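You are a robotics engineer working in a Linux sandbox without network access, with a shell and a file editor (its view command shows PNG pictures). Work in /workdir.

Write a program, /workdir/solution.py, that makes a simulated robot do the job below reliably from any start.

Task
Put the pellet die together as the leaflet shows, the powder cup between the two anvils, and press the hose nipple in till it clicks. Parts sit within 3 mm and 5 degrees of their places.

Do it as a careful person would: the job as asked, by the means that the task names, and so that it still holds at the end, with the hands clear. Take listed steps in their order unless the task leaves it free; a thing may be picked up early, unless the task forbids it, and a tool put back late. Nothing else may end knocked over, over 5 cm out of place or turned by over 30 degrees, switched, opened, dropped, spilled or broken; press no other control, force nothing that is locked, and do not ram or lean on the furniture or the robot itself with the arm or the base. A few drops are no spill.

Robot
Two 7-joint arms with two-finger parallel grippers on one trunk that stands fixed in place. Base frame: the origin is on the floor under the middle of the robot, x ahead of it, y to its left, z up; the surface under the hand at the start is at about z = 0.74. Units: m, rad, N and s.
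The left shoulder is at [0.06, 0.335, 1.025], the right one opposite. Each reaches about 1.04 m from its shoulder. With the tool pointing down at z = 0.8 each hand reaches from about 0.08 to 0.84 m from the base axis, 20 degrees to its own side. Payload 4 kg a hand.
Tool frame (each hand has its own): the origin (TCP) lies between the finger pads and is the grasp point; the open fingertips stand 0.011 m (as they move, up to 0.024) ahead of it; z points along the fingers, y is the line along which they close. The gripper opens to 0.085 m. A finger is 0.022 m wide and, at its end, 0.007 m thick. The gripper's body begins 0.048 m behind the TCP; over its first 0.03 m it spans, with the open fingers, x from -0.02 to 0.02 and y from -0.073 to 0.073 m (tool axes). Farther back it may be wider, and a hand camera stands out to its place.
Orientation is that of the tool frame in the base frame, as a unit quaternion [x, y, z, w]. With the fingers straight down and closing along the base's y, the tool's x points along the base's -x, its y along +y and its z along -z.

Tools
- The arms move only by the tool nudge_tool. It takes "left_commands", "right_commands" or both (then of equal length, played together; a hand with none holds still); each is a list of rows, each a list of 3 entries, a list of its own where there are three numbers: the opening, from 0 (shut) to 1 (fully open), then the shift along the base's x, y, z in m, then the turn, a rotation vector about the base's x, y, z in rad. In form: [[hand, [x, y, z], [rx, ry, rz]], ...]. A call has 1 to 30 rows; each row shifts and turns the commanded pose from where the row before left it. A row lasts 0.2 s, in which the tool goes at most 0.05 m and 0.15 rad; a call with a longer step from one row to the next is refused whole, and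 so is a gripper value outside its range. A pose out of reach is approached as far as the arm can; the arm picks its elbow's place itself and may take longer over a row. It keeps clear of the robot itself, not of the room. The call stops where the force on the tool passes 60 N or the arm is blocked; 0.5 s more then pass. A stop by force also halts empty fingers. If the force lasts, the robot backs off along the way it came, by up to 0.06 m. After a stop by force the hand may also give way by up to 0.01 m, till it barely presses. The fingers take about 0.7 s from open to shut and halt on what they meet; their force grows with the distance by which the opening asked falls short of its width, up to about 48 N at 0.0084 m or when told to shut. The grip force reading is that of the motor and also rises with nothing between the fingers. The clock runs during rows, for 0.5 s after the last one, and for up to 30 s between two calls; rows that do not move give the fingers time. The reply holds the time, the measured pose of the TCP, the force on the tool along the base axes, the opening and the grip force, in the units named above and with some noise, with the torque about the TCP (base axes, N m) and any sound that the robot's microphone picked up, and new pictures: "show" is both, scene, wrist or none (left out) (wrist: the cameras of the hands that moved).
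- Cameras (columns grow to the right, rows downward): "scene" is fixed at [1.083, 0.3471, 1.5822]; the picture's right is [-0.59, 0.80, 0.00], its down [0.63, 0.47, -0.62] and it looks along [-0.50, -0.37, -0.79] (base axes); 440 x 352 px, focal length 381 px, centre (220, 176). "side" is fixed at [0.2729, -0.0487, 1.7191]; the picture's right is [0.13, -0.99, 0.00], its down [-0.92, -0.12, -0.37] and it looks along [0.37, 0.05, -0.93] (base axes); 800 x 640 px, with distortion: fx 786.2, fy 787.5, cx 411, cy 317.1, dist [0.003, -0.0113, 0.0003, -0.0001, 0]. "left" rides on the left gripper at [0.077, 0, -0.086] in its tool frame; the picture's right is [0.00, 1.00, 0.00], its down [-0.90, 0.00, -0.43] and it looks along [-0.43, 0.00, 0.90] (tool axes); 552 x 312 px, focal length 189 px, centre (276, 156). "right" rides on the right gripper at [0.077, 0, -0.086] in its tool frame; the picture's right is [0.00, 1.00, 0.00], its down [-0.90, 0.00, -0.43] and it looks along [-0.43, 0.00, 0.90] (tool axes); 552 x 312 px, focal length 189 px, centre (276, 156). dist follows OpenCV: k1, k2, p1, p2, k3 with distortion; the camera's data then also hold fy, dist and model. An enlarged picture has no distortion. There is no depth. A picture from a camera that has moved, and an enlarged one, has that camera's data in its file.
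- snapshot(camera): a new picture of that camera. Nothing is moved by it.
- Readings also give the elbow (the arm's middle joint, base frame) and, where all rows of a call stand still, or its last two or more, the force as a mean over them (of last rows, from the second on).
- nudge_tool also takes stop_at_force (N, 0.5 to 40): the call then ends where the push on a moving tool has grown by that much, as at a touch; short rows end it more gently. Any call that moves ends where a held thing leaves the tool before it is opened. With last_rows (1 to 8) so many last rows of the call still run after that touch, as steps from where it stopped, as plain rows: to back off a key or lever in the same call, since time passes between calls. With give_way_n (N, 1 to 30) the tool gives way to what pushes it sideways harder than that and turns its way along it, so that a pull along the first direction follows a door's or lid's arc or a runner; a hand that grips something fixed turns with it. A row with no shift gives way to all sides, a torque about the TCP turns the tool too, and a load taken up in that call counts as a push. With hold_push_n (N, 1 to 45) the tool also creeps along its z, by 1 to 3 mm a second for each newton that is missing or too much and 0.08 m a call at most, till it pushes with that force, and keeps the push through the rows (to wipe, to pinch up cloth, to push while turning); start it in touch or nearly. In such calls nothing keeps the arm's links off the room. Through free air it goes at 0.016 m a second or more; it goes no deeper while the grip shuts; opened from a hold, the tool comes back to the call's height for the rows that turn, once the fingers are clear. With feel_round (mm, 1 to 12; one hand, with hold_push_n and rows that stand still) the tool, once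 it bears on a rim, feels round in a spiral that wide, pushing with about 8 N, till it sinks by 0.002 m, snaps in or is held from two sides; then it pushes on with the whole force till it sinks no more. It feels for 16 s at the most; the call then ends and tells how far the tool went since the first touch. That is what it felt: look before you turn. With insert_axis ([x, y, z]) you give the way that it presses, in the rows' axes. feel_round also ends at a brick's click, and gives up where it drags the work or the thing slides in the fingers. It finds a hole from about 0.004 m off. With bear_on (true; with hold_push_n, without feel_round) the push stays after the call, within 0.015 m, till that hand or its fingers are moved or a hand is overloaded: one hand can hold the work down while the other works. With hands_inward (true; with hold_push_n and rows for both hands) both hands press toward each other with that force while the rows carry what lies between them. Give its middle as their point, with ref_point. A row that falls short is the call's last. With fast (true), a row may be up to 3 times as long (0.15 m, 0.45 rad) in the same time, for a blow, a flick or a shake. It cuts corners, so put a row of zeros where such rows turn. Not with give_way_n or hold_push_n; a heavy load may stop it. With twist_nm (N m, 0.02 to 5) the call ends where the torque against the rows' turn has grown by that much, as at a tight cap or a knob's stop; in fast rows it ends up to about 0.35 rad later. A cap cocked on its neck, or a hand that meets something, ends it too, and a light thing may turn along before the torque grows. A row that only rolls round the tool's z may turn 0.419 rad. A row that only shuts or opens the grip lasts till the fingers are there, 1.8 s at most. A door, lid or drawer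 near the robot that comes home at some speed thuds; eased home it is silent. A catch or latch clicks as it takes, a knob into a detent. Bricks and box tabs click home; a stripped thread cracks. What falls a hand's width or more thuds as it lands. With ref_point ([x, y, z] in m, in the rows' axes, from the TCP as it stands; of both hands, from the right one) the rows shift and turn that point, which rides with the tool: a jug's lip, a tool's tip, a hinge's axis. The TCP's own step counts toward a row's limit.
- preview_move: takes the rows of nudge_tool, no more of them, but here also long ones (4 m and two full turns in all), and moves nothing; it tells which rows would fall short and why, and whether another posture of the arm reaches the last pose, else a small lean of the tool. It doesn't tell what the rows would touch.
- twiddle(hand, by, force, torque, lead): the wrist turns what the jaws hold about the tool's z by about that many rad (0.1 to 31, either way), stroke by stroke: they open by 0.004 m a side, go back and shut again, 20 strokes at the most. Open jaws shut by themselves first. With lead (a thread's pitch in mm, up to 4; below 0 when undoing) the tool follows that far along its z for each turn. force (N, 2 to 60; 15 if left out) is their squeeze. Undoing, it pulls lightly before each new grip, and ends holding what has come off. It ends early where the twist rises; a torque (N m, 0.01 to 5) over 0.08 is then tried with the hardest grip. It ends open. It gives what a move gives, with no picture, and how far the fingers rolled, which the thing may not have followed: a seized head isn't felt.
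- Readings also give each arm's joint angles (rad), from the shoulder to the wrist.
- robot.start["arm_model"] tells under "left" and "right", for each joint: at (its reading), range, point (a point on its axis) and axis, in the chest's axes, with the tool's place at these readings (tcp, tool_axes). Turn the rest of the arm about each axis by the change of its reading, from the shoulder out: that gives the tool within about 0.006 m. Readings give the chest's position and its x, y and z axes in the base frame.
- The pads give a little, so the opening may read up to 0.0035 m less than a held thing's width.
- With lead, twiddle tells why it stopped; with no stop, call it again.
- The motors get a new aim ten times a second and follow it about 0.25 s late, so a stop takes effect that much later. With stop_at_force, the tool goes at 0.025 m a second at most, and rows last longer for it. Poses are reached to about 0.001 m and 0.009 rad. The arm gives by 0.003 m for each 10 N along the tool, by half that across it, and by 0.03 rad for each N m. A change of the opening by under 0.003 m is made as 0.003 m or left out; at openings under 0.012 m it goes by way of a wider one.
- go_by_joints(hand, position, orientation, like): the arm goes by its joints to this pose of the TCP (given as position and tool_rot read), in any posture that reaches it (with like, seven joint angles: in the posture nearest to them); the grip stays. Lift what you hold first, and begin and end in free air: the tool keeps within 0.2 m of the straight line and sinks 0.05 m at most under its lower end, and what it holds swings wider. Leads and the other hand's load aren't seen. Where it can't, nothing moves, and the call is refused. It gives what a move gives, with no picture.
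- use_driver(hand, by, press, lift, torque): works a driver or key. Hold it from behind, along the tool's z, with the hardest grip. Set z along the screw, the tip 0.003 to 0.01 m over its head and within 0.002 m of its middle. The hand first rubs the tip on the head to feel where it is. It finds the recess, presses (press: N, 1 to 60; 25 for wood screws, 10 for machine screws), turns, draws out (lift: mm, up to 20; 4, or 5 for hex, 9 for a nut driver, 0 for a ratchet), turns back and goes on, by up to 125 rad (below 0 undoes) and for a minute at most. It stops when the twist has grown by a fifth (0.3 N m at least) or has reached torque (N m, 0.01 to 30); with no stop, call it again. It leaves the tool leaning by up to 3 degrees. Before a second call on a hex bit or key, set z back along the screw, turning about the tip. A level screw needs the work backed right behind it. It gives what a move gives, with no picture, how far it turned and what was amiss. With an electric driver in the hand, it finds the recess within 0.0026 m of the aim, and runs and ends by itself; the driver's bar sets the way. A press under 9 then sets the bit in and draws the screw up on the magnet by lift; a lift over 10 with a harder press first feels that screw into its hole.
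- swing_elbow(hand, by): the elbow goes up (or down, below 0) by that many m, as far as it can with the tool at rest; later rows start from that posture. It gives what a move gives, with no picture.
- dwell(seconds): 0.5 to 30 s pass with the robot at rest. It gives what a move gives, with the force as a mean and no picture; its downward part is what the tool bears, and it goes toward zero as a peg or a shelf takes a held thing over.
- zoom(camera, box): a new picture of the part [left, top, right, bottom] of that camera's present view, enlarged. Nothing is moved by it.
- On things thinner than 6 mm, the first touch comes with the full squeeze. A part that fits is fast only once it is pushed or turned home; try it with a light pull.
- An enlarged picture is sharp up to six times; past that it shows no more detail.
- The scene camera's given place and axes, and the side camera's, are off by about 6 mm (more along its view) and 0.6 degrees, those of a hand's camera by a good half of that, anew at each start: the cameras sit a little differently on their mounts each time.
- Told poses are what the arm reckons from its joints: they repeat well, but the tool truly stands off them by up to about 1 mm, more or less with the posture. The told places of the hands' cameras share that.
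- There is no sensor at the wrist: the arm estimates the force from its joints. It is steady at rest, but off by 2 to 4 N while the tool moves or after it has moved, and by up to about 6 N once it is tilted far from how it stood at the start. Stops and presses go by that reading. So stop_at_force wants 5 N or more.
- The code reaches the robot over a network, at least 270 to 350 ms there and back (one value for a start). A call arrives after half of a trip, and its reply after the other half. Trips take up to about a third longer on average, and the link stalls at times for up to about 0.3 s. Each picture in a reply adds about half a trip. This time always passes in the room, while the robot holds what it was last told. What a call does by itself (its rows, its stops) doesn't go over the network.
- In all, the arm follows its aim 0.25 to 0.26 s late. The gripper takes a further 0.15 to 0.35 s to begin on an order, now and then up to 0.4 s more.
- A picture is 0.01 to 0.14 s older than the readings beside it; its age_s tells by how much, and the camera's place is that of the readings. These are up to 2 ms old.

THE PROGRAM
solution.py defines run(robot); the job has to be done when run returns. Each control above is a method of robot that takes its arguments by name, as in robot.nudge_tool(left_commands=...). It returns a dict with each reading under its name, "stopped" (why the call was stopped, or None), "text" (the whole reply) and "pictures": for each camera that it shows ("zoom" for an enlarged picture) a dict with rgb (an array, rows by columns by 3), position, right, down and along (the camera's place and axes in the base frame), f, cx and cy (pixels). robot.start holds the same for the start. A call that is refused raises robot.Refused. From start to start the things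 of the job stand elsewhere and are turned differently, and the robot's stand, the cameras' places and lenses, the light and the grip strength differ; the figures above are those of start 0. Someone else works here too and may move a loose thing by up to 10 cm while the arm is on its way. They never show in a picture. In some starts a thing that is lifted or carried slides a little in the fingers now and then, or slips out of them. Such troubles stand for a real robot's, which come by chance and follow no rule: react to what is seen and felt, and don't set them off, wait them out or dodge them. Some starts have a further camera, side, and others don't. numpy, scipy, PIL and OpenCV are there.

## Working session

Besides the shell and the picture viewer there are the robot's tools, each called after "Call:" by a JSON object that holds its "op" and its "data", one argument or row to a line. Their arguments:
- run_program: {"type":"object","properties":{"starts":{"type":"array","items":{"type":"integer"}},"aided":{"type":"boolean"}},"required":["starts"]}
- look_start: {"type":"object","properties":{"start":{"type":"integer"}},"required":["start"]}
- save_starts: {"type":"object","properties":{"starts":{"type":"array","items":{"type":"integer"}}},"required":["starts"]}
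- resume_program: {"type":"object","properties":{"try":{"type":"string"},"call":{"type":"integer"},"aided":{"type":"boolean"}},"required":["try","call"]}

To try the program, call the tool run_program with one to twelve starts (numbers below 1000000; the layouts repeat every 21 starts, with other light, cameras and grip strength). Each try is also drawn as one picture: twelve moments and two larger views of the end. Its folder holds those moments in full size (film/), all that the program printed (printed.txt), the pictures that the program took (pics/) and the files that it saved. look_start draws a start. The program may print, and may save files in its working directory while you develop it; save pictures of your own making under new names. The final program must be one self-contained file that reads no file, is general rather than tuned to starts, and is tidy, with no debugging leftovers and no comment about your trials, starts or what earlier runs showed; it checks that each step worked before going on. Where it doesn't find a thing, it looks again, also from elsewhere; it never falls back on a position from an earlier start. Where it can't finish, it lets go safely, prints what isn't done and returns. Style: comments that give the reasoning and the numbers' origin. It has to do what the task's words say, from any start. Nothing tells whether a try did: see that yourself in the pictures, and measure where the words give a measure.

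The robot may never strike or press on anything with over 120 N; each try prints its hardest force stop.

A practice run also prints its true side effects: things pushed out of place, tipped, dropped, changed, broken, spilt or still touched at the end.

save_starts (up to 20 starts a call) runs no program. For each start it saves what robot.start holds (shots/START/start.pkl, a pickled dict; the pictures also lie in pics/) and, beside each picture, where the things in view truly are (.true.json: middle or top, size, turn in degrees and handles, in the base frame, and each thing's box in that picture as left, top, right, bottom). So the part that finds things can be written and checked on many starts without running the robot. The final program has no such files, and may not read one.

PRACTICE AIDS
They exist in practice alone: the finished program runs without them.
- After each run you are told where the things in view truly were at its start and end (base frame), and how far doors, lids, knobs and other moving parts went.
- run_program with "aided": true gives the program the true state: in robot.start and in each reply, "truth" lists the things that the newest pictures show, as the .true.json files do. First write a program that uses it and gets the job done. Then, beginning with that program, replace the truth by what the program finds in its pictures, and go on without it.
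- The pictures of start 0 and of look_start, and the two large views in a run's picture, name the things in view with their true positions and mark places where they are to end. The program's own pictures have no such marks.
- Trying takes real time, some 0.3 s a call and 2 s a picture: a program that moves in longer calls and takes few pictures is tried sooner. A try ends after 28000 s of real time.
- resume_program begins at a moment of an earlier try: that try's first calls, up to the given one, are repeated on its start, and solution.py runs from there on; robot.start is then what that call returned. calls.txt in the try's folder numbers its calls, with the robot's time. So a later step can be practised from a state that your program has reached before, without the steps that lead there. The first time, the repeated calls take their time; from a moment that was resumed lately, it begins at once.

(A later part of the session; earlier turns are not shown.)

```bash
    for off in np.radians(np.arange(-70, 71, 7)):
        pose, hold = grasp(thing, bearing + off, tilt)
        off = (pose.heading - bearing + np.pi) % (2 * np.pi) - np.pi if thing.fallen else off
        placed = pose.apply(hand_points(hold.width + (room or hold.room)))
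        clear = min([np.maximum(apart(placed, other.top) - other.kind.radius, placed[:, 2] - other.top[2]).min()
                     for other in others], default=1)
        stretch = max(hand.stretch(pose), hand.stretch(pose.shifted((0.88 - pose.position[2]) * UP)))
        cost = off ** 2 + 2 * (max(0.008 - clear, 0) / 0.004) ** 2 + (max(stretch - STRETCH, 0) / 0.01) ** 2
        cost += sum(10 * max(np.cos(pose.heading - heading) - 0.7, 0) for heading in failed)
        if thing.lying and hold.width == thing.kind.height:
            cost += 1.5 + abs(thing.lean - 90) / 5  # the ends are a poorer hold, and none if they slope
        options.append((cost, bearing + off))
    return min(options)


E
cat > fin/3.py <<'E'
# ---------------------------------------------------------------- the job

# Where the table is surveyed from, as (y, tilt in degrees). A picture covers about 0.6 m from side to side, so the
# first four take in the whole work area; the others see what stood hidden or has rolled aside.
FAR, NEAR = 25, 8
STATIONS = [(0.25, FAR), (-0.2, FAR), (0.22, NEAR), (-0.22, NEAR),
            (0.05, FAR), (0.42, FAR), (-0.38, FAR), (-0.02, NEAR), (0.42, NEAR), (-0.42, NEAR)]
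CLEARANCE = 0.014  # kept over things in passing: a board's thickness or a slide in the fingers, and the arm's lag


def station(y, tilt):
    """A survey pose: the wrist within easy reach, the camera about 0.4 m over the table and short of the leaflet."""
    rotation = attitude(0, np.radians(tilt))
    return Pose(np.array([0.465, y, 1.34]) + rotation.apply([0, 0, WRIST]), rotation)


class Job:
    """What is known about the table, and the work on it. One hand works at a time, while the other is parked."""

    def __init__(self, robot):
        self.sounds = []
        self.hands = [Hand(robot, "left", self.sounds), Hand(robot, "right", self.sounds)]
        self.hand = self.hands[0]
        self.centre = self.port = None  # the middles of the boss and of the port, on the base plate
        self.loose = []  # the Things that were seen and are still to be fitted
        self.done = []  # the steps that were checked
        self.failures = []  # (Thing, heading) of each grasp that came to nothing

    def seat(self, place):
        """The part as it would sit in this place."""
        return Thing(place.kind, (self.port if place.kind in (PORT, NIPPLE) else self.centre) + place.level * UP, UP)

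    @property
    def known(self):
        return self.loose + [self.seat(place) for place in [ON_BOSS] + self.done]

    def obstacles(self):
        """The known parts and the base plate, 130 by 90 mm, which three discs stand for."""
        along = unit(self.port - self.centre)
        plate = [Thing(replace(PORT, radius=0.05), self.centre + reach * along, UP) for reach in (-0.02, 0.01, 0.04)]
        return self.known + plate

    def missing(self, kind):
        """How many parts of this kind are still needed and not yet found."""
        wanted = sum(step.kind is kind for step in STEPS if step not in self.done)
        return wanted - sum(thing.kind is kind for thing in self.loose)

    def failed(self, thing):
        """The headings from which the thing could not be taken where it lies now."""
        return [heading for other, heading in self.failures
                if other.kind.name == thing.kind.name and apart(other.middle, thing.middle) < 0.03]

    @property
    def clicked(self):
        """Whether the nipple was heard to snap in, and not to pop out again."""
        return [sound for sound in self.sounds if sound in ("snap", "click", "pop")][-1:] in (["snap"], ["click"])

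    # ---- getting about

    def get_ready(self):
        """Raise both hands and calibrate their cameras, against another background if the first one will not do."""
        for hand, where in zip(self.hands, STATIONS):
            hand.take_posture(station(*where))
            if not hand.calibrate():
                hand.move(station(where[0], NEAR))
                hand.calibrate()

    def headroom(self, pose):
        """How far the pose must be raised for the hand and its load to pass over the die and the tallest part."""
        tallest = max([BOARD + SLEEVE.height] + [PORT.height + step.level for step in self.done])
        return max(TABLE + tallest + CLEARANCE - pose.apply(self.hand.outline())[:, 2].min(), 0.0)

    def travel(self, goal):
        """Up, across and down. An arm that ends just short of the goal gets one more try."""
        hand = self.hand
        way = [pose.shifted(lift * UP) for pose in (hand.aim, goal) if (lift := self.headroom(pose))] + [goal]
        if not hand.move(*way) and not (apart(hand.pose.position, goal.position) < 0.01 and hand.move(goal)):
            raise Trouble(f"the {hand.side} hand was held up on its way")

    def park(self):
        """High on the hand's own side, out of the other's way."""
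        rest = Pose(np.array([0.56, 0.4 * self.hand.sign, 0.98]), attitude(0, np.radians(16)))
        if apart(self.hand.pose.position, rest.position) > 0.02:
            self.travel(rest)

    def use(self, hand):
        if hand is not self.hand:
            self.park()
            self.hand = hand

    def look_over(self, thing):
        """Bring the camera 0.15 m straight over the thing, where a pixel of an enlarged picture is under 0.2 mm."""
        hand = self.hand
        rotation = attitude(hand.heading, min(hand.tilt, np.radians(44)))
        eye = (thing.middle if thing.fallen else thing.top) + 0.15 * UP
        pose = Pose(eye - rotation.apply(hand.mount.position), rotation)
        if hand.held:  # draw back till the held part does not hide the thing
            gap = (thing.top - pose.apply(hand.held.foot)) @ pose.forward - thing.kind.radius - hand.held.kind.radius
            pose = pose.shifted(min(gap - 0.008, 0) * pose.forward)
        pose = pose.shifted(max(thing.top[2] + CLEARANCE - pose.apply(hand.outline())[:, 2].min(), 0) * UP)
        self.travel(pose.shifted(self.headroom(pose) * UP))

    # ---- finding things

    def view_from(self, y, tilt):
        """A survey picture: the upper two thirds of the frame, which the fingers leave free."""
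        if not self.hand.held:
            self.use(self.hands[y < 0])
            self.hand.asked = FULL_OPENING
        self.travel(station(y, tilt))
        return self.hand.zoom([276, 101], 1.53)

    def credible(self, thing):
        """Whether a fit is a real part. Not if it floats, is faint, or has eluded the fingers time after time."""
        if thing.lying:
            ground = TABLE + (PORT.height if apart(thing.middle, self.centre) < 0.1 else BOARD)
            if thing.bottom > ground + 0.01 or len(self.failed(thing)) > 3:
                return False
        return thing.support > (0.65 if in_work_area(thing.middle) else 0.8) and len(self.failed(thing)) < 7

    def examine(self, guess, below, above):
        """Check a standing candidate in a picture of its own. Its height tells it from others with like circles."""
        seen = self.hand.measure(guess, deep=0.018)
        if seen and not seen.fallen and self.credible(seen) and -below < seen.top[2] - guess.top[2] < above:
            return seen
        return None

    def spot_die(self, view):
        """Look for the die as two round tops the right way apart: the boss and the port, or what is on them by now."""
        middle = next((step for step in (PLUNGER_STEP, SLEEVE_STEP) if step in self.done), ON_BOSS)
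        beside = NIPPLE_STEP if self.done else ON_PORT
        tops = [candidates(view, place.kind, TABLE + PORT.height + place.level) for place in (middle, beside)]
        pairs = (pair for pair in product(*tops) if abs(apart(pair[0].top, pair[1].top) - PORT_OFFSET) < 0.01)
        for pair in islice(pairs, 6):
            centre, port = (self.examine(guess, 0.008, 0.008) for guess in pair)
            if centre and port and abs(apart(centre.top, port.top) - PORT_OFFSET) < 0.005:
                self.centre, self.port = (np.r_[thing.top[:2], TABLE + PORT.height] for thing in (centre, port))
                return True
        return False

    def find_die(self):
        """Look for the die from several places over the middle of the table, the hand's own side first."""
        side = self.hand.sign
        for y, tilt in (0.08, FAR), (0.02, NEAR), (0.18, FAR), (-0.08, FAR), (-0.15, NEAR):
            if self.spot_die(self.view_from(y * side, tilt)):
                return
        raise NotFound("the die base is not to be seen")

    def spot_standing(self, view):
        """Note the missing parts that stand in view: on a board, or 6 mm lower on the table or 16 mm up on the base."""
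        for kind in filter(self.missing, PARTS):
            unknown = (guess for guess in candidates(view, kind, TABLE + BOARD + kind.height)
                       if all(view.off_sight(other.top, guess.top) > other.kind.radius for other in self.known))
            for guess in islice(unknown, 6):
                if self.missing(kind) and (seen := self.examine(guess, 0.012, 0.022)):
                    self.loose.append(seen)

    def spot_fallen(self, view, kind):
        """Note the best fit for a fallen part of this kind, if there is one in view."""
        fits = [self.hand.seek(kind, point) for point in blotches(view, kind, self.known)[:12]]
        fits = [fit for fit in fits if fit and self.credible(fit)
                and all(apart(fit.middle, other.middle) > other.kind.radius for other in self.known)]
        self.loose += sorted(fits, key=lambda fit: fit.support)[-1:]

    def find(self, kind):
        """Survey till the kind is found: first for standing parts alone, which is quick, then for fallen ones too.

        The main stations are all visited while any part is missing, since the fingers have to keep clear of each.
        """
        for number, where in enumerate(STATIONS[:4] + STATIONS):
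            view = self.view_from(*where)
            if self.centre is None and not self.spot_die(view):
                self.find_die()
                view = self.view_from(*where)
            self.spot_standing(view)
            if number >= 4 and self.missing(kind):
                self.spot_fallen(view, kind)
            if not any(map(self.missing, PARTS if number < 3 else [kind])):
                return
        self.loose, self.failures = [], []  # it may have been taken for another part: begin afresh next time
        raise NotFound(f"the {kind.name} is not to be seen")

    # ---- picking up

    def release_seat(self, step):
        """Where the part is let go: in its seat, or as far in as it gets before the fingertips reach its guide."""
        seat = self.seat(step)
        if step.kind in (SEAL, ANVIL, CUP):
            return seat.raised(self.seat(step.guide).top[2] + step.kind.grip.depth - seat.top[2])
        return seat

    def release_heading(self, hand, step, tilt):
        beside = self.loose + [self.seat(NIPPLE_STEP if self.done else ON_BOSS)]
        return best_heading(hand, self.release_seat(step), tilt, beside, room=0.008)

    def plan(self, step, *ways, least_tilt=16, rests=()):
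        """Choose the hand, its attitude and one of the ways of taking a part, for the pick and the release together.

        Under 16 degrees of tilt the camera sees the held part too much from the side. More tilt reaches farther, but
        leaves less of the pads on the part.
        """
        options = []
        for hand, thing, tilt in product(self.hands, ways, np.radians(np.arange(least_tilt, 45, 4))):
            cost, heading = best_heading(hand, thing, tilt, [*self.obstacles(), *rests], self.failed(thing))
            if not thing.fallen and not rests:
                cost += self.release_heading(hand, step, tilt)[0]
            options.append((cost + 6 * tilt, hand, thing, heading, tilt))
        _, hand, thing, heading, tilt = min(options, key=lambda option: option[0])
        self.use(hand)
        hand.heading, hand.tilt = heading, tilt
        return thing

    def take(self, thing):
        """Grasp and lift the thing. As it may be moved meanwhile, it is measured from above and again 8 mm over it."""
        hand, kind = self.hand, thing.kind

        def aim_at(guess):
            view = hand.look(guess)
            seen = measure(view, guess, sideways=0.006, deep=0.006 if guess.fallen else 0.012, floor=TABLE - 0.005)
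            if not seen:
                if guess.fallen and (seen := hand.seek(kind, guess.middle)) and self.credible(seen):
                    self.loose.insert(0, seen)  # it has rolled on a little
                raise Trouble(f"the {kind.name} is no longer where it was")
            if right_way_up(view, seen).axis @ seen.axis < 0:
                self.loose.insert(0, seen.flipped())
                raise Trouble(f"the {kind.name} is the other way round")
            seen.axis = seen.axis if seen.lean > 3 else UP  # less is within the error of the fit
            return seen, grasp(seen, hand.heading, hand.tilt)[0]

        pose, hand.hold = grasp(thing, hand.heading, hand.tilt)
        self.failures.append((thing, pose.heading))  # till the part is seen in the fingers
        hand.asked = hand.hold.width + hand.hold.room
        self.look_over(thing)
        thing, pose = aim_at(thing)
        depth = thing.extent(UP) - 0.002 if thing.fallen else hand.hold.depth
        self.travel(pose.shifted((depth + 0.008) * (UP if thing.fallen else thing.axis)))
        thing, pose = aim_at(thing)
        if hand.lower(pose, force=8) > (0.004 if thing.fallen else depth / 2):
            raise Trouble(f"the fingers met something beside the {kind.name}")
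        hand.close_on(thing)
        hand.move(hand.aim.shifted(0.022 * UP), stride=0.008)  # slowly, till it is clear of its socket or rests
        hand.check_hold()
        self.failures.pop()

    def work_spot(self):
        """The freest place in front of the die, where either hand can reach a part from the side."""
        spots = [np.array([x, y, TABLE]) for x in (0.46, 0.42) for y in (0, 0.04, -0.04)]
        return max(spots, key=lambda spot: min([0.1] + [apart(spot + [0, y, 0], other.top) - other.kind.radius
                                                        for y in (-0.1, 0, 0.1) for other in self.obstacles()]))

    def set_down(self, rotation, spot):
        """Put the held part on the table, with the tool about so turned, and tell how the part lies then."""
        hand = self.hand
        axis = rotation.apply(hand.held.axis)
        squared = np.sign(axis) * (np.abs(axis) == np.abs(axis).max())  # just upright, or just along x or y
        rotation = swing(axis, squared) * rotation
        pose = Pose(spot - rotation.apply(hand.held.middle), rotation)
        pose = pose.shifted(pose.carry(hand.held).extent(UP) / 2 * UP)
        pose = pose.shifted(max(TABLE + 0.0015 - pose.apply(hand_points(hand.hold.width))[:, 2].min(), 0) * UP)
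        if apart(hand.pose.position, pose.position) > 0.05:
            self.travel(pose.shifted(0.022 * UP))
        else:
            hand.move(pose.shifted(0.022 * UP))
        hand.lower(pose, force=6)
        thing = hand.pose.carry(hand.held)
        hand.let_go()
        hand.rise(0.04)
        return thing.raised(TABLE - thing.bottom)

    def turn_over(self, thing, step):
        """One move toward standing a fallen part up.

        It is first laid on the work spot with its axis along y. There a hand takes it from the side of its top, tilted
        by 60 degrees, and swings to 30 degrees the other way. That quarter turn stands it up (or lays down one that
        was upside down) while the gripper's body stays over the table.
        """
        spot = self.work_spot()
        if apart(thing.middle, spot) < 0.04 and abs(thing.axis[0]) < 0.35 and thing.lean > 80:
            self.use(self.hands[int(thing.axis[1] < 0)] if thing.lying else self.hand)
            hand = self.hand
            hand.heading, hand.tilt = -QUARTER * hand.sign, np.radians(60)
            self.take(thing)
            rotation = attitude(hand.pose.heading, np.radians(-30))
        else:
            self.take(self.plan(step, thing))
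            hand = self.hand
            rotation = attitude(0 if hand.hold.width == thing.kind.height else -QUARTER * hand.sign, hand.tilt)
        return self.set_down(rotation, spot)

    def free_seal(self, seal, step):
        """Move a seal that has dropped among its rests to the bare table, where there is room for the usual grasp.

        The hand is tilted steeply, so that only the corners of the fingertips go down to pinch the wall, on the side
        where they miss the rests.
        """
        self.look_over(self.plan(step, seal))
        seal = self.hand.measure(seal) or seal
        if not (rests := rests_near(self.hand.zoom_on(seal.top, 0.055), seal)):
            return seal
        pinches = [Grip(0.0105, 0.005, 0.0105, aside=side * 0.0208, give=0.003, room=0.006) for side in (1, -1)]
        ways = [replace(seal, kind=replace(SEAL, grip=pinch)) for pinch in pinches]
        self.take(self.plan(step, *ways, least_tilt=36, rests=rests))
        return replace(self.set_down(attitude(0, self.hand.tilt), self.work_spot()), kind=SEAL)

    def pick(self, step):
        """Get the step's part into a hand, upright."""
        kind = step.kind
        if self.missing(kind):
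            self.find(kind)
        thing = next(thing for thing in self.loose if thing.kind is kind)
        self.loose.remove(thing)  # if anything goes wrong from here on, it has to be found anew
        if kind is SEAL and not thing.fallen and thing.bottom < TABLE + BOARD + REST.height / 2:
            thing = self.free_seal(thing, step)
        for _ in range(4):  # a move to the work spot, two quarter turns and one to spare
            if thing.fallen:
                thing = self.turn_over(thing, step)
        self.take(self.plan(step, thing))

    # ---- fitting

    def placing_pose(self, seat):
        """The tool's pose that brings the held part upright into the seat, however it sits in the fingers."""
        hand = self.hand
        rotation = attitude(hand.heading, hand.tilt)
        rotation = swing(rotation.apply(hand.held.axis), UP) * rotation
        return Pose(seat.top - rotation.apply(hand.held.top), rotation)

    def insert(self, step):
        """Line the held part up with its guide, lower it till it stops, and let go."""
        hand, kind = self.hand, step.kind
        guide = self.seat(step.guide)
        _, hand.heading = self.release_heading(hand, step, hand.tilt)
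        self.look_over(guide)
        hand.check_hold()
        seen = hand.measure(guide, sideways=0.006, deep=0.006, lean=0.01)
        if not seen:
            self.find_die()
            raise Trouble("the die base is no longer where it was")
        self.centre, self.port = self.centre + seen.top - guide.top, self.port + seen.top - guide.top
        seat = self.release_seat(step)
        entry = seen.top[2] - seat.foot[2]  # the way down from the first touch
        above = seat.raised(entry + 0.004)
        self.travel(self.placing_pose(above))
        hand.check_hold()
        hand.settle(self.placing_pose(above))

        def short():
            return hand.pose.carry(hand.held).top[2] - seat.top[2]

        if kind is SEAL:
            # The finger in its hole would land on the boss, so the seal is left on top of that, to be pressed down.
            hand.lower(self.placing_pose(seat.raised(0.0005)))
        else:
            hand.lower(self.placing_pose(seat.raised(-0.006)))
            if short() > 0.0025:  # the force reading also jumps where the part only brushes the chamfer
                hand.lower(hand.pose.shifted(-(short() + 0.006) * UP))
            if short() > max(0.0025, entry - 0.006):  # it stands on the rim
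                hand.push(8, feel_round=3)
                # The rigid parts guide themselves once they are past both chamfers; the nipple has to stand alone.
                if entry - short() < (0.006 if kind is NIPPLE else 0.0032):
                    raise Trouble(f"the {kind.name} does not go in")
        hand.let_go()
        hand.rise(entry + 0.025)

    def square_up(self, seen):
        """Choose the hand and the attitude for pressing: as upright as the reach allows, the jaws along any lean."""
        self.use(self.hands[int(seen.top[1] < 0)])
        hand, options = self.hand, []
        for tilt, off in product(np.radians(np.arange(0, 25, 2)), np.radians(np.arange(-80, 81, 10))):
            heading = hand.bearing(seen) + off
            pose = Pose(seen.top + 0.04 * UP, attitude(heading, tilt))
            overstretch = max(hand.stretch(pose) - STRETCH - 0.015, 0)  # the empty hand may go a little farther
            options.append((tilt + abs(seen.axis @ pose.forward) + 0.02 * off ** 2 + 50 * overstretch, heading, tilt))
        _, hand.heading, hand.tilt = min(options)

    def press(self, step, seen, forces):
        """Press a part down with the fingertips: shut on a solid one, and astride the 32 mm core on a ring."""
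        self.square_up(seen)
        hand, kind = self.hand, step.kind
        hand.asked = 0.039 if kind in (SEAL, SLEEVE, COLLAR) else 0.0
        rotation = attitude(hand.heading, hand.tilt)
        self.look_over(seen)
        seen = hand.measure(seen, deep=0.004) or seen
        # A disc that hangs askew in the bore is pressed on its high side, 6 mm out at 15 degrees, to tip it level.
        uphill = -0.025 * seen.axis * [1, 1, 0] * (kind in (ANVIL, CUP))
        pose = Pose(seen.top + uphill - rotation.apply([0, 0, fingertip(hand.asked)]), rotation)
        above = pose.shifted((max(self.seat(step.guide).top[2] - seen.top[2], 0) + 0.009) * UP)
        self.travel(above)
        hand.settle(above)
        hand.lower(pose.shifted(-0.005 * UP), force=6)
        for force in forces:
            if kind is not NIPPLE or not self.clicked:
                hand.push(force, give_way_n=3)  # giving way keeps the push from dragging the base along
        hand.rise(0.04)

    # ---- checking

    def at_level(self, seat, tolerance, lean):
        """The part as it is seen in its seat, if its top is at about that height."""
        seen = self.hand.measure(seat, sideways=0.008, deep=tolerance, lean=lean)
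        return seen if seen and abs(seen.top[2] - seat.top[2]) < tolerance else None

    def inspect(self, step):
        """The step's part as it is seen on the die, in its seat or higher up, or None if it is not there."""
        hand, kind, seat, guide = self.hand, step.kind, self.seat(step), self.seat(step.guide)
        if kind in (SEAL, COLLAR):  # their inner circles would be mixed up with those of the boss or the plunger
            seat.kind = replace(kind, rings=kind.rings[:1])
        hand.asked = 0.05
        self.look_over(seat.raised(max(guide.top[2] - seat.top[2], 0)))
        seen = self.at_level(seat, 0.006, lean=0.1)
        # All that goes into the bore has the same circle, so the part has to fit better than what lies under it.
        if in_bore := kind in (ANVIL, CUP, PLUNGER):
            under = ON_BOSS if self.done[-1] is SLEEVE_STEP else self.done[-1]
            floor = self.at_level(self.seat(under), 0.004, lean=0.01)
            if floor and floor.support > (seen.support if seen else LIKELY):
                return None
        enough = POSSIBLE if in_bore else LIKELY
        if seen and seen.support > enough:
            return seen
        # Is it caught at the guide's mouth? Most likely it then hangs askew, some 6 mm lower than if it stood on top.
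        perched = seat.raised(guide.top[2] - seat.foot[2])
        self.look_over(perched)
        for deep in 0.004, 0.01:
            seen = hand.measure(perched.raised(-0.006), sideways=0.012, deep=deep)
            if seen and seen.support > enough and seen.top[2] > seat.top[2]:
                return seen
        return perched if in_bore else None  # if the bore's floor is hidden, something is stuck over it

    def confirm(self, step):
        """Whether the part is home, after pressing it there if need be."""
        kind, seat = step.kind, self.seat(step)
        for forces in PUSH_FITS.get(kind, NUDGES) + ((),):
            seen = self.inspect(step)
            if not seen:
                return False
            # The task allows 3 mm; while a push is left, 2 mm is asked, for the camera's error. The nipple's last
            # millimetre cannot be seen, so its click tells.
            high = seen.top[2] - seat.top[2]
            home = high < 0.003 and self.clicked if kind is NIPPLE else high < (0.002 if forces else 0.003)
            if home:
                return True
            # A part that is off the middle by more than its guide can set right is picked up again, not pressed.
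            entered = seen.foot[2] < self.seat(step.guide).top[2] - 0.001
            if apart(seen.top, seat.top) > (0.006 if entered else 0.002):
                self.loose.insert(0, replace(seen, kind=kind))
                return False
            if forces:
                self.press(step, seen, forces)
        raise Trouble(f"the {kind.name} does not go home")

    def fit(self, step):
        """Do one step of the leaflet, over again if need be, till it is seen to be done."""
        vain_searches = 0
        for attempt in range(14):
            try:
                if not self.hand.held:
                    # Also after a slip the die is looked at first: the part may have fallen onto it.
                    if attempt and self.centre is not None and self.confirm(step):
                        self.done.append(step)
                        return
                    self.pick(step)
                self.insert(step)
            except Trouble as trouble:
                vain_searches += isinstance(trouble, NotFound)
                if vain_searches == 3:
                    raise
                print(f"Trying again: {trouble}.")
        raise Trouble(f"the {step.kind.name} could not be fitted")

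    def withdraw(self):
        """Set down what is still held, and get the hand clear of the work."""
        if self.hand.held:
            self.set_down(self.hand.pose.rotation, self.work_spot())
        self.park()


def run(robot):
    job = Job(robot)
    try:
        job.get_ready()
        for step in STEPS:
            job.fit(step)
    except (Trouble, robot.Refused) as trouble:
        left = ", ".join(step.kind.name for step in STEPS if step not in job.done)
        print(f"Not finished: {trouble}. Still to be fitted: {left}.")
    try:
        job.withdraw()
    except (Trouble, robot.Refused) as trouble:
        print(f"The hands could not be cleared: {trouble}.")
E
cat fin/1.py fin/2.py fin/3.py > main.py; awk 'length>120{print FILENAME":"NR": "$0}' main.py; wc main.py; python3 - <<'E'
import ast,difflib
def norm(f):
    t=ast.parse(open(f).read()); out={}
    def walk(b,p):
        for n in b:
            if isinstance(n,ast.ClassDef): walk(n.body,p+n.name+'.')
            elif isinstance(n,ast.FunctionDef):
                if ast.get_docstring(n): n.body=n.body[1:]
                out[p+n.name]=ast.unparse(n).replace('trials','scored').replace('trial','pair').replace('in_reach','in_work_area')
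            elif not(isinstance(n,ast.Expr) and isinstance(n.value,ast.Constant)): out[p+ast.unparse(n)[:14]]=ast.unparse(n)
    walk(t.body,''); return out
a,b=norm('main_v8.py'),norm('main.py')
print('gone',set(a)-set(b),'new',set(b)-set(a))
for k in a:
    if k in b and a[k]!=b[k]:
        print('##',k); print('\n'.join(l[:1]+l[1:].strip()[:150] for l in difflib.unified_diff(a[k].split('\n'),b[k].split('\n'),n=0,lineterm='') if l[:2] not in('--','++','@@')))
E
```

```text
 1374  8954 69620 main.py
gone {'Trouble.pass', 'Job.peek', 'NotFound.pass', 'in_reach', 'PRESSES = {NIP'} new {'POSSIBLE, LIKE', 'STRETCH = 0.7', 'CLEARANCE = 0.', 'NUDGES = ((8,)', 'PUSH_FITS = {N', 'in_work_area', 'FRAME = np.arr'}
## tool_rotation
-return Rotation.from_matrix(np.array([picture['right'], picture['down'], picture['along']]).T) * MOUNT.rotation.inv()
+camera = Rotation.from_matrix(np.array([picture['right'], picture['down'], picture['along']]).T)
+return camera * MOUNT.rotation.inv()
## measure
-return [fit for fit in fits if fit.support > 0.55 and fit.bottom > floor]
+return [fit for fit in fits if fit.support > POSSIBLE and fit.bottom > floor]
## Hand.__init__
-self.model = robot.start['arm_model'][side]
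-self.shoulder = np.array(robot.start['chest position']) + np.array(self.model['point'][1]) @ np.array(robot.start['chest axes'])
-self.mount = MOUNT
-self.held = self.hold = None
-self.heading, self.tilt = (0.0, np.radians(25))
+shoulder = np.array(robot.start['arm_model'][side]['point'][1])
+self.shoulder = np.array(robot.start['chest position']) + shoulder @ np.array(robot.start['chest axes'])
+self.mount = MOUNT
+self.heading, self.tilt = (0.0, PITCH)
+self.hold = None
+self.held = None
## Hand.move
-miss = np.linalg.norm(self.pose.position - last.position)
-arrived = not stopped and miss < 0.003
+arrived = not stopped and np.linalg.norm(self.pose.position - last.position) < 0.003
## Hand.zoom
-half = np.array([276, 156]) / times
-middle = np.clip(middle, half, [552, 312] - half)
-box = np.clip(np.r_[middle - half, middle + half], 0, [552, 312, 552, 312])
+half = FRAME / 2 / times
+middle = np.clip(middle, half, FRAME - half)
+box = np.clip(np.r_[middle - half, middle + half], 0, np.r_[FRAME, FRAME])
## Hand.zoom_on
-f = self.robot.start['pictures'][self.side]['f']
-return self.zoom(np.array([276, 156]) + f * local[:2] / local[2], np.clip(156 * local[2] / f / radius, 1, 6))
+scale = self.robot.start['pictures'][self.side]['f'] / local[2]
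+return self.zoom(FRAME / 2 + scale * local[:2], np.clip(FRAME[1] / 2 / scale / radius, 1, 6))
## Hand.calibrate
-return support > 0.7
+return support > LIKELY
## best_heading
-cost = off ** 2 + 2 * (max(0.008 - clear, 0) / 0.004) ** 2 + (max(stretch - 0.7, 0) / 0.01) ** 2
+cost = off ** 2 + 2 * (max(0.008 - clear, 0) / 0.004) ** 2 + (max(stretch - STRETCH, 0) / 0.01) ** 2
## Job.__init__
+self.centre = self.port = None
-self.centre = self.port = None
## Job.headroom
-tallest = max([TABLE + BOARD + SLEEVE.height] + [self.seat(step).top[2] for step in self.done if self.centre is not None])
-return max(tallest + 0.014 - pose.apply(self.hand.outline())[:, 2].min(), 0.0)
+tallest = max([BOARD + SLEEVE.height] + [PORT.height + step.level for step in self.done])
+return max(TABLE + tallest + CLEARANCE - pose.apply(self.hand.outline())[:, 2].min(), 0.0)
## Job.travel
-way = [pose.shifted(lift * UP) for pose in (self.hand.aim, goal) if (lift := self.headroom(pose))] + [goal]
-if not self.hand.move(*way) and (not (apart(self.hand.pose.position, goal.position) < 0.01 and self.hand.move(goal))):
-raise Trouble(f'the {self.hand.side} hand was held up on its way')
+hand = self.hand
+way = [pose.shifted(lift * UP) for pose in (hand.aim, goal) if (lift := self.headroom(pose))] + [goal]
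+if not hand.move(*way) and (not (apart(hand.pose.position, goal.position) < 0.01 and hand.move(goal))):
+raise Trouble(f'the {hand.side} hand was held up on its way')
## Job.look_over
-pose = Pose((thing.middle if thing.fallen else thing.top) + 0.15 * UP - rotation.apply(hand.mount.position), rotation)
+eye = (thing.middle if thing.fallen else thing.top) + 0.15 * UP
+pose = Pose(eye - rotation.apply(hand.mount.position), rotation)
-pose = pose.shifted(max(thing.top[2] + 0.014 - pose.apply(hand.outline())[:, 2].min(), 0) * UP)
+pose = pose.shifted(max(thing.top[2] + CLEARANCE - pose.apply(hand.outline())[:, 2].min(), 0) * UP)
## Job.examine
-return seen if seen and (not seen.fallen) and self.credible(seen) and (-below < seen.top[2] - guess.top[2] < above) else None
+if seen and (not seen.fallen) and self.credible(seen) and (-below < seen.top[2] - guess.top[2] < above):
+return seen
+return None
## Job.spot_die
-pairs = product(*(candidates(view, place.kind, TABLE + PORT.height + place.level) for place in (middle, beside)))
-for pair in [pair for pair in pairs if abs(apart(pair[0].top, pair[1].top) - PORT_OFFSET) < 0.01][:6]:
+tops = [candidates(view, place.kind, TABLE + PORT.height + place.level) for place in (middle, beside)]
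+pairs = (pair for pair in product(*tops) if abs(apart(pair[0].top, pair[1].top) - PORT_OFFSET) < 0.01)
+for pair in islice(pairs, 6):
## Job.release_seat
-mouth = self.seat(step.guide).top[2]
-return seat.raised(mouth + step.kind.grip.depth - seat.top[2])
+return seat.raised(self.seat(step.guide).top[2] + step.kind.grip.depth - seat.top[2])
## Job.set_down
-rotation = swing(axis, np.sign(axis) * (np.abs(axis) == np.abs(axis).max())) * rotation
+squared = np.sign(axis) * (np.abs(axis) == np.abs(axis).max())
+rotation = swing(axis, squared) * rotation
## Job.insert
-raise Trouble('the die base has been moved')
+raise Trouble('the die base is no longer where it was')
-self.peek()
-self.peek()
-self.peek()
## Job.square_up
-for tilt in np.radians(np.arange(0, 25, 2)):
-for off in np.radians(np.arange(-80, 81, 10)):
-heading = hand.bearing(seen) + off
-pose = Pose(seen.top + 0.04 * UP, attitude(heading, tilt))
-cost = tilt + abs(seen.axis @ pose.forward) + 0.02 * off ** 2 + 50 * max(hand.stretch(pose) - 0.715, 0)
-options.append((cost, heading, tilt))
+for tilt, off in product(np.radians(np.arange(0, 25, 2)), np.radians(np.arange(-80, 81, 10))):
+heading = hand.bearing(seen) + off
+pose = Pose(seen.top + 0.04 * UP, attitude(heading, tilt))
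+overstretch = max(hand.stretch(pose) - STRETCH - 0.015, 0)
+options.append((tilt + abs(seen.axis @ pose.forward) + 0.02 * off ** 2 + 50 * overstretch, heading, tilt))
## Job.inspect
-self.peek()
-floor = self.at_level(self.seat(ON_BOSS if self.done[-1].kind is SLEEVE else self.done[-1]), 0.004, lean=0.01)
-if floor and floor.support > (seen.support if seen else 0.7):
+under = ON_BOSS if self.done[-1] is SLEEVE_STEP else self.done[-1]
+floor = self.at_level(self.seat(under), 0.004, lean=0.01)
+if floor and floor.support > (seen.support if seen else LIKELY):
-enough = 0.55 if in_bore else 0.7
+enough = POSSIBLE if in_bore else LIKELY
## Job.confirm
-for forces in PRESSES.get(kind, ((8,), (15,))) + ((),):
+for forces in PUSH_FITS.get(kind, NUDGES) + ((),):
-if high < 0.003 and self.clicked if kind is NIPPLE else high < (0.002 if forces else 0.003):
+home = high < 0.003 and self.clicked if kind is NIPPLE else high < (0.002 if forces else 0.003)
+if home:
## Job.fit
-if (vain_searches := (vain_searches + isinstance(trouble, NotFound))) == 3:
+vain_searches += isinstance(trouble, NotFound)
+if vain_searches == 3:
## Job.withdraw
-hand = self.hand
-if hand.held:
-self.set_down(hand.pose.rotation, self.work_spot())
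+if self.hand.held:
+self.set_down(self.hand.pose.rotation, self.work_spot())
```

```bash
cd /workdir && cp main.py solution.py && cp main.py main_v9.py && python3 -c "import solution"
```

```text
(no output)
```

Call:
{"op": "run_program", "data": {
  "starts": [121,122,123,124,125,126,127,128,129,130,131,132]
}}

```text
start 121: the program ran to its end; ended at 339 s after 222 calls; force stops 0; side effects: none; picture: runs/037_start121/film.png
truly, at the start (base frame, m): die base middle [0.7, 0.084, 0.758], turned -92.0 degrees; base seal middle [0.662, 0.308, 0.756], turned -88.0 degrees; die sleeve middle [0.597, 0.207, 0.769], turned -17.0 degrees; sealing collar middle [0.577, 0.478, 0.745], turned -74.0 degrees; die anvil middle [0.651, -0.105, 0.753], turned -96.0 degrees; die anvil middle [0.703, -0.188, 0.753], turned -96.0 degrees; garnet powder cup middle [0.636, -0.181, 0.752], turned -96.0 degrees; die plunger middle [0.797, -0.024, 0.765], turned 0.0 degrees; hose nipple middle [0.711, -0.114, 0.77], turned -96.0 degrees; anvil board middle [0.702, -0.153, 0.75], turned -96.0 degrees; sleeve board middle [0.713, 0.342, 0.747], turned -88.0 degrees
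truly, at the end (base frame, m): die base middle [0.7, 0.084, 0.758], turned -92.0 degrees; base seal middle [0.7, 0.084, 0.764], turned -126.0 degrees; die sleeve middle [0.7, 0.084, 0.796], turned -27.0 degrees; sealing collar middle [0.701, 0.084, 0.83], turned -110.0 degrees; die anvil middle [0.7, 0.084, 0.783], turned -72.0 degrees; die anvil middle [0.7, 0.084, 0.809], turned -74.0 degrees; garnet powder cup middle [0.7, 0.084, 0.796], turned -72.0 degrees; die plunger middle [0.7, 0.084, 0.841], turned 11.0 degrees; hose nipple middle [0.699, 0.034, 0.773], turned -83.0 degrees; sleeve board middle [0.713, 0.338, 0.747], turned -88.0 degrees; anvil board middle [0.702, -0.153, 0.75], turned -96.0 degrees

start 122: the program ran to its end; ended at 365 s after 245 calls; force stops 0; side effects: none; picture: runs/037_start122/film.png
truly, at the start (base frame, m): die base middle [0.684, 0.068, 0.758], turned -92.0 degrees; base seal middle [0.653, 0.325, 0.756], turned -71.0 degrees; die sleeve middle [0.549, 0.187, 0.769], turned -159.0 degrees; sealing collar middle [0.692, 0.194, 0.745], turned -95.0 degrees; die anvil middle [0.655, -0.108, 0.753], turned -90.0 degrees; die anvil middle [0.715, -0.185, 0.753], turned -90.0 degrees; garnet powder cup middle [0.648, -0.185, 0.752], turned -90.0 degrees; die plunger middle [0.796, -0.008, 0.765], turned -123.0 degrees; hose nipple middle [0.715, -0.11, 0.77], turned -90.0 degrees; anvil board middle [0.71, -0.15, 0.75], turned -90.0 degrees
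truly, at the end (base frame, m): die base middle [0.684, 0.068, 0.758], turned -92.0 degrees; base seal middle [0.684, 0.067, 0.764], turned -101.0 degrees; die sleeve middle [0.684, 0.067, 0.796], turned -166.0 degrees; sealing collar middle [0.683, 0.067, 0.83], turned -100.0 degrees; die anvil middle [0.684, 0.067, 0.783], turned -80.0 degrees; die anvil middle [0.684, 0.067, 0.809], turned 157.0 degrees; garnet powder cup middle [0.684, 0.068, 0.796], turned -78.0 degrees; die plunger middle [0.684, 0.067, 0.841], turned -121.0 degrees; hose nipple middle [0.682, 0.018, 0.773], turned -79.0 degrees; sleeve board middle [0.692, 0.373, 0.747], turned -71.0 degrees; anvil board middle [0.71, -0.15, 0.75], turned -90.0 degrees
Trying again: the die anvil has slipped out of the fingers.

start 123: the program ran to its end; ended at 791 s after 511 calls; force stops 0; side effects: none; picture: runs/037_start123/film.png
truly, at the start (base frame, m): die base middle [0.683, 0.065, 0.758], turned -100.0 degrees; base seal middle [0.641, 0.3, 0.756], turned -91.0 degrees; die sleeve middle [0.681, 0.204, 0.769], turned -89.0 degrees; sealing collar middle [0.725, 0.493, 0.745], turned -60.0 degrees; die anvil middle [0.655, -0.108, 0.753], turned -90.0 degrees; die anvil middle [0.715, -0.185, 0.753], turned -90.0 degrees; garnet powder cup middle [0.636, -0.197, 0.752], turned 77.0 degrees; die plunger middle [0.856, -0.239, 0.765], turned -36.0 degrees; hose nipple middle [0.715, -0.11, 0.77], turned -90.0 degrees; sleeve board middle [0.694, 0.331, 0.747], turned -91.0 degrees; anvil board middle [0.71, -0.15, 0.75], turned -90.0 degrees
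truly, at the end (base frame, m): die base middle [0.683, 0.065, 0.758], turned -100.0 degrees; base seal middle [0.684, 0.064, 0.764], turned -128.0 degrees; die sleeve middle [0.683, 0.065, 0.796], turned -102.0 degrees; sealing collar middle [0.684, 0.065, 0.83], turned -100.0 degrees; die anvil middle [0.683, 0.065, 0.783], turned -73.0 degrees; die anvil middle [0.683, 0.065, 0.809], turned -74.0 degrees; garnet powder cup middle [0.683, 0.065, 0.796], turned 98.0 degrees; die plunger middle [0.683, 0.065, 0.841], turned -10.0 degrees; hose nipple middle [0.675, 0.015, 0.773], turned -81.0 degrees; sleeve board middle [0.692, 0.329, 0.747], turned -91.0 degrees; anvil board middle [0.71, -0.15, 0.75], turned -90.0 degrees
Trying again: the sealing collar has slipped out of the fingers.
Trying again: the sealing collar does not go home.
Trying again: the sealing collar does not go home.
Trying again: the sealing collar does not go home.
Trying again: the sealing collar does not go home.
Trying again: the sealing collar does not go home.
Trying again: the sealing collar does not go home.
Trying again: the sealing collar does not go home.

start 124: the program ran to its end; ended at 407 s after 265 calls; force stops 0; side effects: none; picture: runs/037_start124/film.png
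truly, at the start (base frame, m): die base middle [0.686, -0.006, 0.758], turned -97.0 degrees; base seal middle [0.656, 0.221, 0.756], turned -72.0 degrees; die sleeve middle [0.554, 0.025, 0.769], turned -112.0 degrees; sealing collar middle [0.705, 0.122, 0.745], turned 89.0 degrees; die anvil middle [0.616, -0.208, 0.753], turned 53.0 degrees; die anvil middle [0.696, -0.287, 0.753], turned -81.0 degrees; garnet powder cup middle [0.631, -0.285, 0.752], turned 41.0 degrees; die plunger middle [0.78, -0.009, 0.765], turned 158.0 degrees; hose nipple middle [0.685, -0.213, 0.77], turned -81.0 degrees; sleeve board middle [0.695, 0.267, 0.747], turned -72.0 degrees; anvil board middle [0.686, -0.253, 0.75], turned -81.0 degrees
truly, at the end (base frame, m): die base middle [0.686, -0.006, 0.758], turned -97.0 degrees; base seal middle [0.686, -0.006, 0.764], turned -102.0 degrees; die sleeve middle [0.686, -0.006, 0.796], turned -108.0 degrees; sealing collar middle [0.686, -0.005, 0.83], turned 77.0 degrees; die anvil middle [0.686, -0.006, 0.809], turned 58.0 degrees; die anvil middle [0.686, -0.006, 0.783], turned -66.0 degrees; garnet powder cup middle [0.686, -0.006, 0.796], turned 70.0 degrees; die plunger middle [0.686, -0.005, 0.841], turned 161.0 degrees; hose nipple middle [0.68, -0.056, 0.773], turned -68.0 degrees; sleeve board middle [0.693, 0.266, 0.747], turned -72.0 degrees; anvil board middle [0.686, -0.253, 0.75], turned -81.0 degrees
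Trying again: the powder cup does not go home.

start 125: the program ran to its end; ended at 370 s after 237 calls; force stops 0; side effects: none; picture: runs/037_start125/film.png
truly, at the start (base frame, m): die base middle [0.687, 0.108, 0.758], turned -86.0 degrees; base seal middle [0.653, 0.327, 0.756], turned -89.0 degrees; die sleeve middle [0.629, 0.43, 0.775], turned -65.0 degrees; sealing collar middle [0.623, 0.224, 0.745], turned 81.0 degrees; die anvil middle [0.661, -0.115, 0.753], turned -85.0 degrees; die anvil middle [0.727, -0.187, 0.753], turned -85.0 degrees; garnet powder cup middle [0.66, -0.192, 0.752], turned -85.0 degrees; die plunger middle [0.581, 0.082, 0.765], turned -127.0 degrees; hose nipple middle [0.721, -0.112, 0.77], turned -85.0 degrees; sleeve board middle [0.704, 0.36, 0.747], turned -89.0 degrees; anvil board middle [0.719, -0.152, 0.75], turned -85.0 degrees
truly, at the end (base frame, m): die base middle [0.687, 0.108, 0.758], turned -86.0 degrees; base seal middle [0.687, 0.108, 0.764], turned -123.0 degrees; die sleeve middle [0.687, 0.108, 0.796], turned -95.0 degrees; sealing collar middle [0.686, 0.108, 0.83], turned 73.0 degrees; die anvil middle [0.686, 0.108, 0.783], turned -78.0 degrees; die anvil middle [0.686, 0.108, 0.809], turned -61.0 degrees; garnet powder cup middle [0.687, 0.108, 0.796], turned -63.0 degrees; die plunger middle [0.686, 0.108, 0.841], turned -121.0 degrees; hose nipple middle [0.69, 0.058, 0.773], turned -72.0 degrees; sleeve board middle [0.704, 0.359, 0.747], turned -89.0 degrees; anvil board middle [0.719, -0.152, 0.75], turned -85.0 degrees
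Trying again: the die anvil is no longer where it was.

start 126: the program ran to its end; ended at 318 s after 214 calls; force stops 0; side effects: none; picture: runs/037_start126/film.png
truly, at the start (base frame, m): die base middle [0.648, 0.042, 0.758], turned -94.0 degrees; base seal middle [0.662, 0.28, 0.756], turned -77.0 degrees; die sleeve middle [0.543, 0.169, 0.769], turned 107.0 degrees; sealing collar middle [0.633, 0.341, 0.751], turned -68.0 degrees; die anvil middle [0.655, -0.158, 0.753], turned -90.0 degrees; die anvil middle [0.715, -0.235, 0.753], turned -90.0 degrees; garnet powder cup middle [0.648, -0.235, 0.752], turned -90.0 degrees; die plunger middle [0.888, -0.215, 0.765], turned 54.0 degrees; hose nipple middle [0.715, -0.16, 0.77], turned -90.0 degrees; sleeve board middle [0.706, 0.323, 0.747], turned -77.0 degrees; anvil board middle [0.71, -0.2, 0.75], turned -90.0 degrees
truly, at the end (base frame, m): die base middle [0.648, 0.042, 0.758], turned -94.0 degrees; base seal middle [0.649, 0.042, 0.764], turned -100.0 degrees; die sleeve middle [0.648, 0.042, 0.796], turned 98.0 degrees; sealing collar middle [0.648, 0.041, 0.83], turned -96.0 degrees; die anvil middle [0.648, 0.042, 0.783], turned -77.0 degrees; die anvil middle [0.649, 0.042, 0.809], turned -59.0 degrees; garnet powder cup middle [0.648, 0.042, 0.796], turned -69.0 degrees; die plunger middle [0.648, 0.042, 0.841], turned 79.0 degrees; hose nipple middle [0.644, -0.008, 0.773], turned -77.0 degrees; sleeve board middle [0.704, 0.322, 0.747], turned -78.0 degrees; anvil board middle [0.71, -0.2, 0.75], turned -90.0 degrees

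start 127: the program ran to its end; ended at 348 s after 218 calls; force stops 0; side effects: none; picture: runs/037_start127/film.png
truly, at the start (base frame, m): die base middle [0.71, -0.08, 0.758], turned -101.0 degrees; base seal middle [0.7, 0.171, 0.756], turned -77.0 degrees; die sleeve middle [0.827, 0.033, 0.769], turned -129.0 degrees; sealing collar middle [0.771, 0.322, 0.745], turned -11.0 degrees; die anvil middle [0.684, -0.262, 0.753], turned -87.0 degrees; die anvil middle [0.748, -0.336, 0.753], turned -87.0 degrees; garnet powder cup middle [0.681, -0.34, 0.752], turned -87.0 degrees; die plunger middle [0.831, -0.132, 0.765], turned -79.0 degrees; hose nipple middle [0.744, -0.261, 0.77], turned -87.0 degrees; anvil board middle [0.741, -0.301, 0.75], turned -87.0 degrees
truly, at the end (base frame, m): die base middle [0.71, -0.08, 0.758], turned -101.0 degrees; base seal middle [0.71, -0.08, 0.764], turned -108.0 degrees; die sleeve middle [0.71, -0.079, 0.796], turned -140.0 degrees; sealing collar middle [0.711, -0.079, 0.83], turned -42.0 degrees; die anvil middle [0.711, -0.08, 0.783], turned -67.0 degrees; die anvil middle [0.711, -0.079, 0.809], turned -69.0 degrees; garnet powder cup middle [0.711, -0.079, 0.796], turned -67.0 degrees; die plunger middle [0.71, -0.079, 0.841], turned -70.0 degrees; hose nipple middle [0.701, -0.129, 0.773], turned -75.0 degrees; anvil board middle [0.741, -0.301, 0.75], turned -87.0 degrees; sleeve board middle [0.744, 0.214, 0.747], turned -78.0 degrees

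start 128: the program ran to its end; ended at 351 s after 220 calls; force stops 0; side effects: none; picture: runs/037_start128/film.png
truly, at the start (base frame, m): die base middle [0.727, 0.058, 0.758], turned -81.0 degrees; base seal middle [0.709, 0.309, 0.756], turned -93.0 degrees; die sleeve middle [0.691, 0.189, 0.769], turned 179.0 degrees; sealing collar middle [0.618, 0.22, 0.745], turned -90.0 degrees; die anvil middle [0.727, -0.101, 0.753], turned 60.0 degrees; die anvil middle [0.77, -0.188, 0.753], turned -91.0 degrees; garnet powder cup middle [0.703, -0.187, 0.752], turned -91.0 degrees; die plunger middle [0.556, -0.034, 0.765], turned -121.0 degrees; hose nipple middle [0.771, -0.113, 0.77], turned -91.0 degrees; anvil board middle [0.765, -0.153, 0.75], turned -91.0 degrees
truly, at the end (base frame, m): die base middle [0.727, 0.058, 0.758], turned -81.0 degrees; base seal middle [0.727, 0.058, 0.764], turned -126.0 degrees; die sleeve middle [0.727, 0.058, 0.796], turned 169.0 degrees; sealing collar middle [0.728, 0.057, 0.83], turned -100.0 degrees; die anvil middle [0.728, 0.058, 0.783], turned 65.0 degrees; die anvil middle [0.727, 0.058, 0.809], turned -76.0 degrees; garnet powder cup middle [0.727, 0.058, 0.796], turned -78.0 degrees; die plunger middle [0.727, 0.057, 0.841], turned -107.0 degrees; hose nipple middle [0.735, 0.009, 0.773], turned -82.0 degrees; sleeve board middle [0.761, 0.337, 0.747], turned -93.0 degrees; anvil board middle [0.765, -0.153, 0.75], turned -91.0 degrees
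Trying again: the left hand was held up on its way.

start 129: the program ran to its end; ended at 339 s after 225 calls; force stops 0; side effects: none; picture: runs/037_start129/film.png
truly, at the start (base frame, m): die base middle [0.713, 0.034, 0.758], turned -67.0 degrees; base seal middle [0.652, 0.225, 0.756], turned -84.0 degrees; die sleeve middle [0.619, 0.434, 0.769], turned 176.0 degrees; sealing collar middle [0.793, 0.237, 0.751], turned -135.0 degrees; die anvil middle [0.655, -0.158, 0.753], turned -90.0 degrees; die anvil middle [0.715, -0.235, 0.753], turned -90.0 degrees; garnet powder cup middle [0.66, -0.226, 0.752], turned -54.0 degrees; die plunger middle [0.593, -0.032, 0.765], turned 129.0 degrees; hose nipple middle [0.715, -0.16, 0.77], turned -90.0 degrees; anvil board middle [0.71, -0.2, 0.75], turned -90.0 degrees; sleeve board middle [0.701, 0.262, 0.747], turned -84.0 degrees
truly, at the end (base frame, m): die base middle [0.713, 0.034, 0.758], turned -67.0 degrees; base seal middle [0.713, 0.034, 0.764], turned -108.0 degrees; die sleeve middle [0.712, 0.034, 0.796], turned 142.0 degrees; sealing collar middle [0.712, 0.034, 0.83], turned -153.0 degrees; die anvil middle [0.712, 0.034, 0.783], turned -81.0 degrees; die anvil middle [0.712, 0.034, 0.809], turned -72.0 degrees; garnet powder cup middle [0.713, 0.034, 0.796], turned -38.0 degrees; die plunger middle [0.712, 0.034, 0.841], turned 138.0 degrees; hose nipple middle [0.732, -0.012, 0.773], turned -79.0 degrees; sleeve board middle [0.7, 0.262, 0.747], turned -84.0 degrees; anvil board middle [0.71, -0.2, 0.75], turned -90.0 degrees
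Trying again: the die anvil is no longer where it was.

start 130: the program ran to its end; ended at 338 s after 223 calls; force stops 0; side effects: none; picture: runs/037_start130/film.png
truly, at the start (base frame, m): die base middle [0.696, 0.068, 0.758], turned -105.0 degrees; base seal middle [0.709, 0.34, 0.756], turned -99.0 degrees; die sleeve middle [0.665, 0.216, 0.769], turned 144.0 degrees; sealing collar middle [0.686, 0.417, 0.751], turned 104.0 degrees; die anvil middle [0.705, -0.108, 0.753], turned -90.0 degrees; die anvil middle [0.765, -0.185, 0.753], turned -90.0 degrees; garnet powder cup middle [0.679, -0.179, 0.752], turned 103.0 degrees; die plunger middle [0.811, 0.048, 0.765], turned 121.0 degrees; hose nipple middle [0.765, -0.11, 0.77], turned -90.0 degrees; anvil board middle [0.76, -0.15, 0.75], turned -90.0 degrees
truly, at the end (base frame, m): die base middle [0.696, 0.068, 0.758], turned -105.0 degrees; base seal middle [0.696, 0.068, 0.764], turned -129.0 degrees; die sleeve middle [0.696, 0.068, 0.796], turned 132.0 degrees; sealing collar middle [0.696, 0.067, 0.83], turned 74.0 degrees; die anvil middle [0.696, 0.068, 0.809], turned -78.0 degrees; die anvil middle [0.696, 0.068, 0.783], turned -74.0 degrees; garnet powder cup middle [0.696, 0.068, 0.796], turned 123.0 degrees; die plunger middle [0.696, 0.067, 0.841], turned 120.0 degrees; hose nipple middle [0.683, 0.02, 0.773], turned -79.0 degrees; sleeve board middle [0.765, 0.363, 0.747], turned -99.0 degrees; anvil board middle [0.76, -0.15, 0.75], turned -90.0 degrees
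Trying again: the die anvil is no longer where it was.

start 131: the program ran to its end; ended at 345 s after 224 calls; force stops 0; side effects: none; picture: runs/037_start131/film.png
truly, at the start (base frame, m): die base middle [0.712, -0.081, 0.758], turned -78.0 degrees; base seal middle [0.659, 0.191, 0.756], turned -92.0 degrees; die sleeve middle [0.774, 0.311, 0.773], turned 141.0 degrees; sealing collar middle [0.588, 0.213, 0.748], turned 164.0 degrees; die anvil middle [0.646, -0.272, 0.753], turned -77.0 degrees; die anvil middle [0.722, -0.333, 0.753], turned -77.0 degrees; garnet powder cup middle [0.642, -0.343, 0.752], turned 19.0 degrees; die plunger middle [0.529, -0.227, 0.765], turned 83.0 degrees; hose nipple middle [0.705, -0.26, 0.77], turned -77.0 degrees; anvil board middle [0.71, -0.3, 0.75], turned -77.0 degrees; sleeve board middle [0.713, 0.221, 0.747], turned -92.0 degrees
truly, at the end (base frame, m): die base middle [0.712, -0.081, 0.758], turned -78.0 degrees; base seal middle [0.713, -0.081, 0.764], turned -123.0 degrees; die sleeve middle [0.712, -0.081, 0.796], turned 110.0 degrees; sealing collar middle [0.712, -0.081, 0.83], turned 139.0 degrees; die anvil middle [0.712, -0.081, 0.809], turned -63.0 degrees; die anvil middle [0.712, -0.082, 0.783], turned -52.0 degrees; garnet powder cup middle [0.712, -0.082, 0.796], turned 38.0 degrees; die plunger middle [0.712, -0.081, 0.841], turned 91.0 degrees; hose nipple middle [0.723, -0.13, 0.773], turned -67.0 degrees; anvil board middle [0.709, -0.3, 0.75], turned -77.0 degrees; sleeve board middle [0.713, 0.221, 0.747], turned -93.0 degrees

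start 132: the program ran to its end; ended at 315 s after 210 calls; force stops 0; side effects: none; picture: runs/037_start132/film.png
truly, at the start (base frame, m): die base middle [0.722, 0.028, 0.758], turned -110.0 degrees; base seal middle [0.644, 0.27, 0.756], turned -95.0 degrees; die sleeve middle [0.576, 0.141, 0.769], turned 165.0 degrees; sealing collar middle [0.808, 0.309, 0.751], turned -139.0 degrees; die anvil middle [0.653, -0.139, 0.753], turned -111.0 degrees; die anvil middle [0.681, -0.233, 0.753], turned -111.0 degrees; garnet powder cup middle [0.619, -0.209, 0.752], turned -111.0 degrees; die plunger middle [0.67, 0.167, 0.765], turned -34.0 degrees; hose nipple middle [0.709, -0.163, 0.77], turned -111.0 degrees; anvil board middle [0.689, -0.198, 0.75], turned -111.0 degrees; sleeve board middle [0.699, 0.297, 0.747], turned -95.0 degrees
truly, at the end (base frame, m): die base middle [0.722, 0.028, 0.758], turned -110.0 degrees; base seal middle [0.723, 0.027, 0.764], turned -129.0 degrees; die sleeve middle [0.722, 0.027, 0.796], turned 160.0 degrees; sealing collar middle [0.723, 0.027, 0.83], turned -162.0 degrees; die anvil middle [0.722, 0.027, 0.783], turned -97.0 degrees; die anvil middle [0.722, 0.027, 0.809], turned -95.0 degrees; garnet powder cup middle [0.722, 0.027, 0.796], turned -100.0 degrees; die plunger middle [0.722, 0.027, 0.841], turned -43.0 degrees; hose nipple middle [0.705, -0.019, 0.773], turned -101.0 degrees; sleeve board middle [0.697, 0.296, 0.747], turned -95.0 degrees; anvil board middle [0.689, -0.198, 0.75], turned -111.0 degrees
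```

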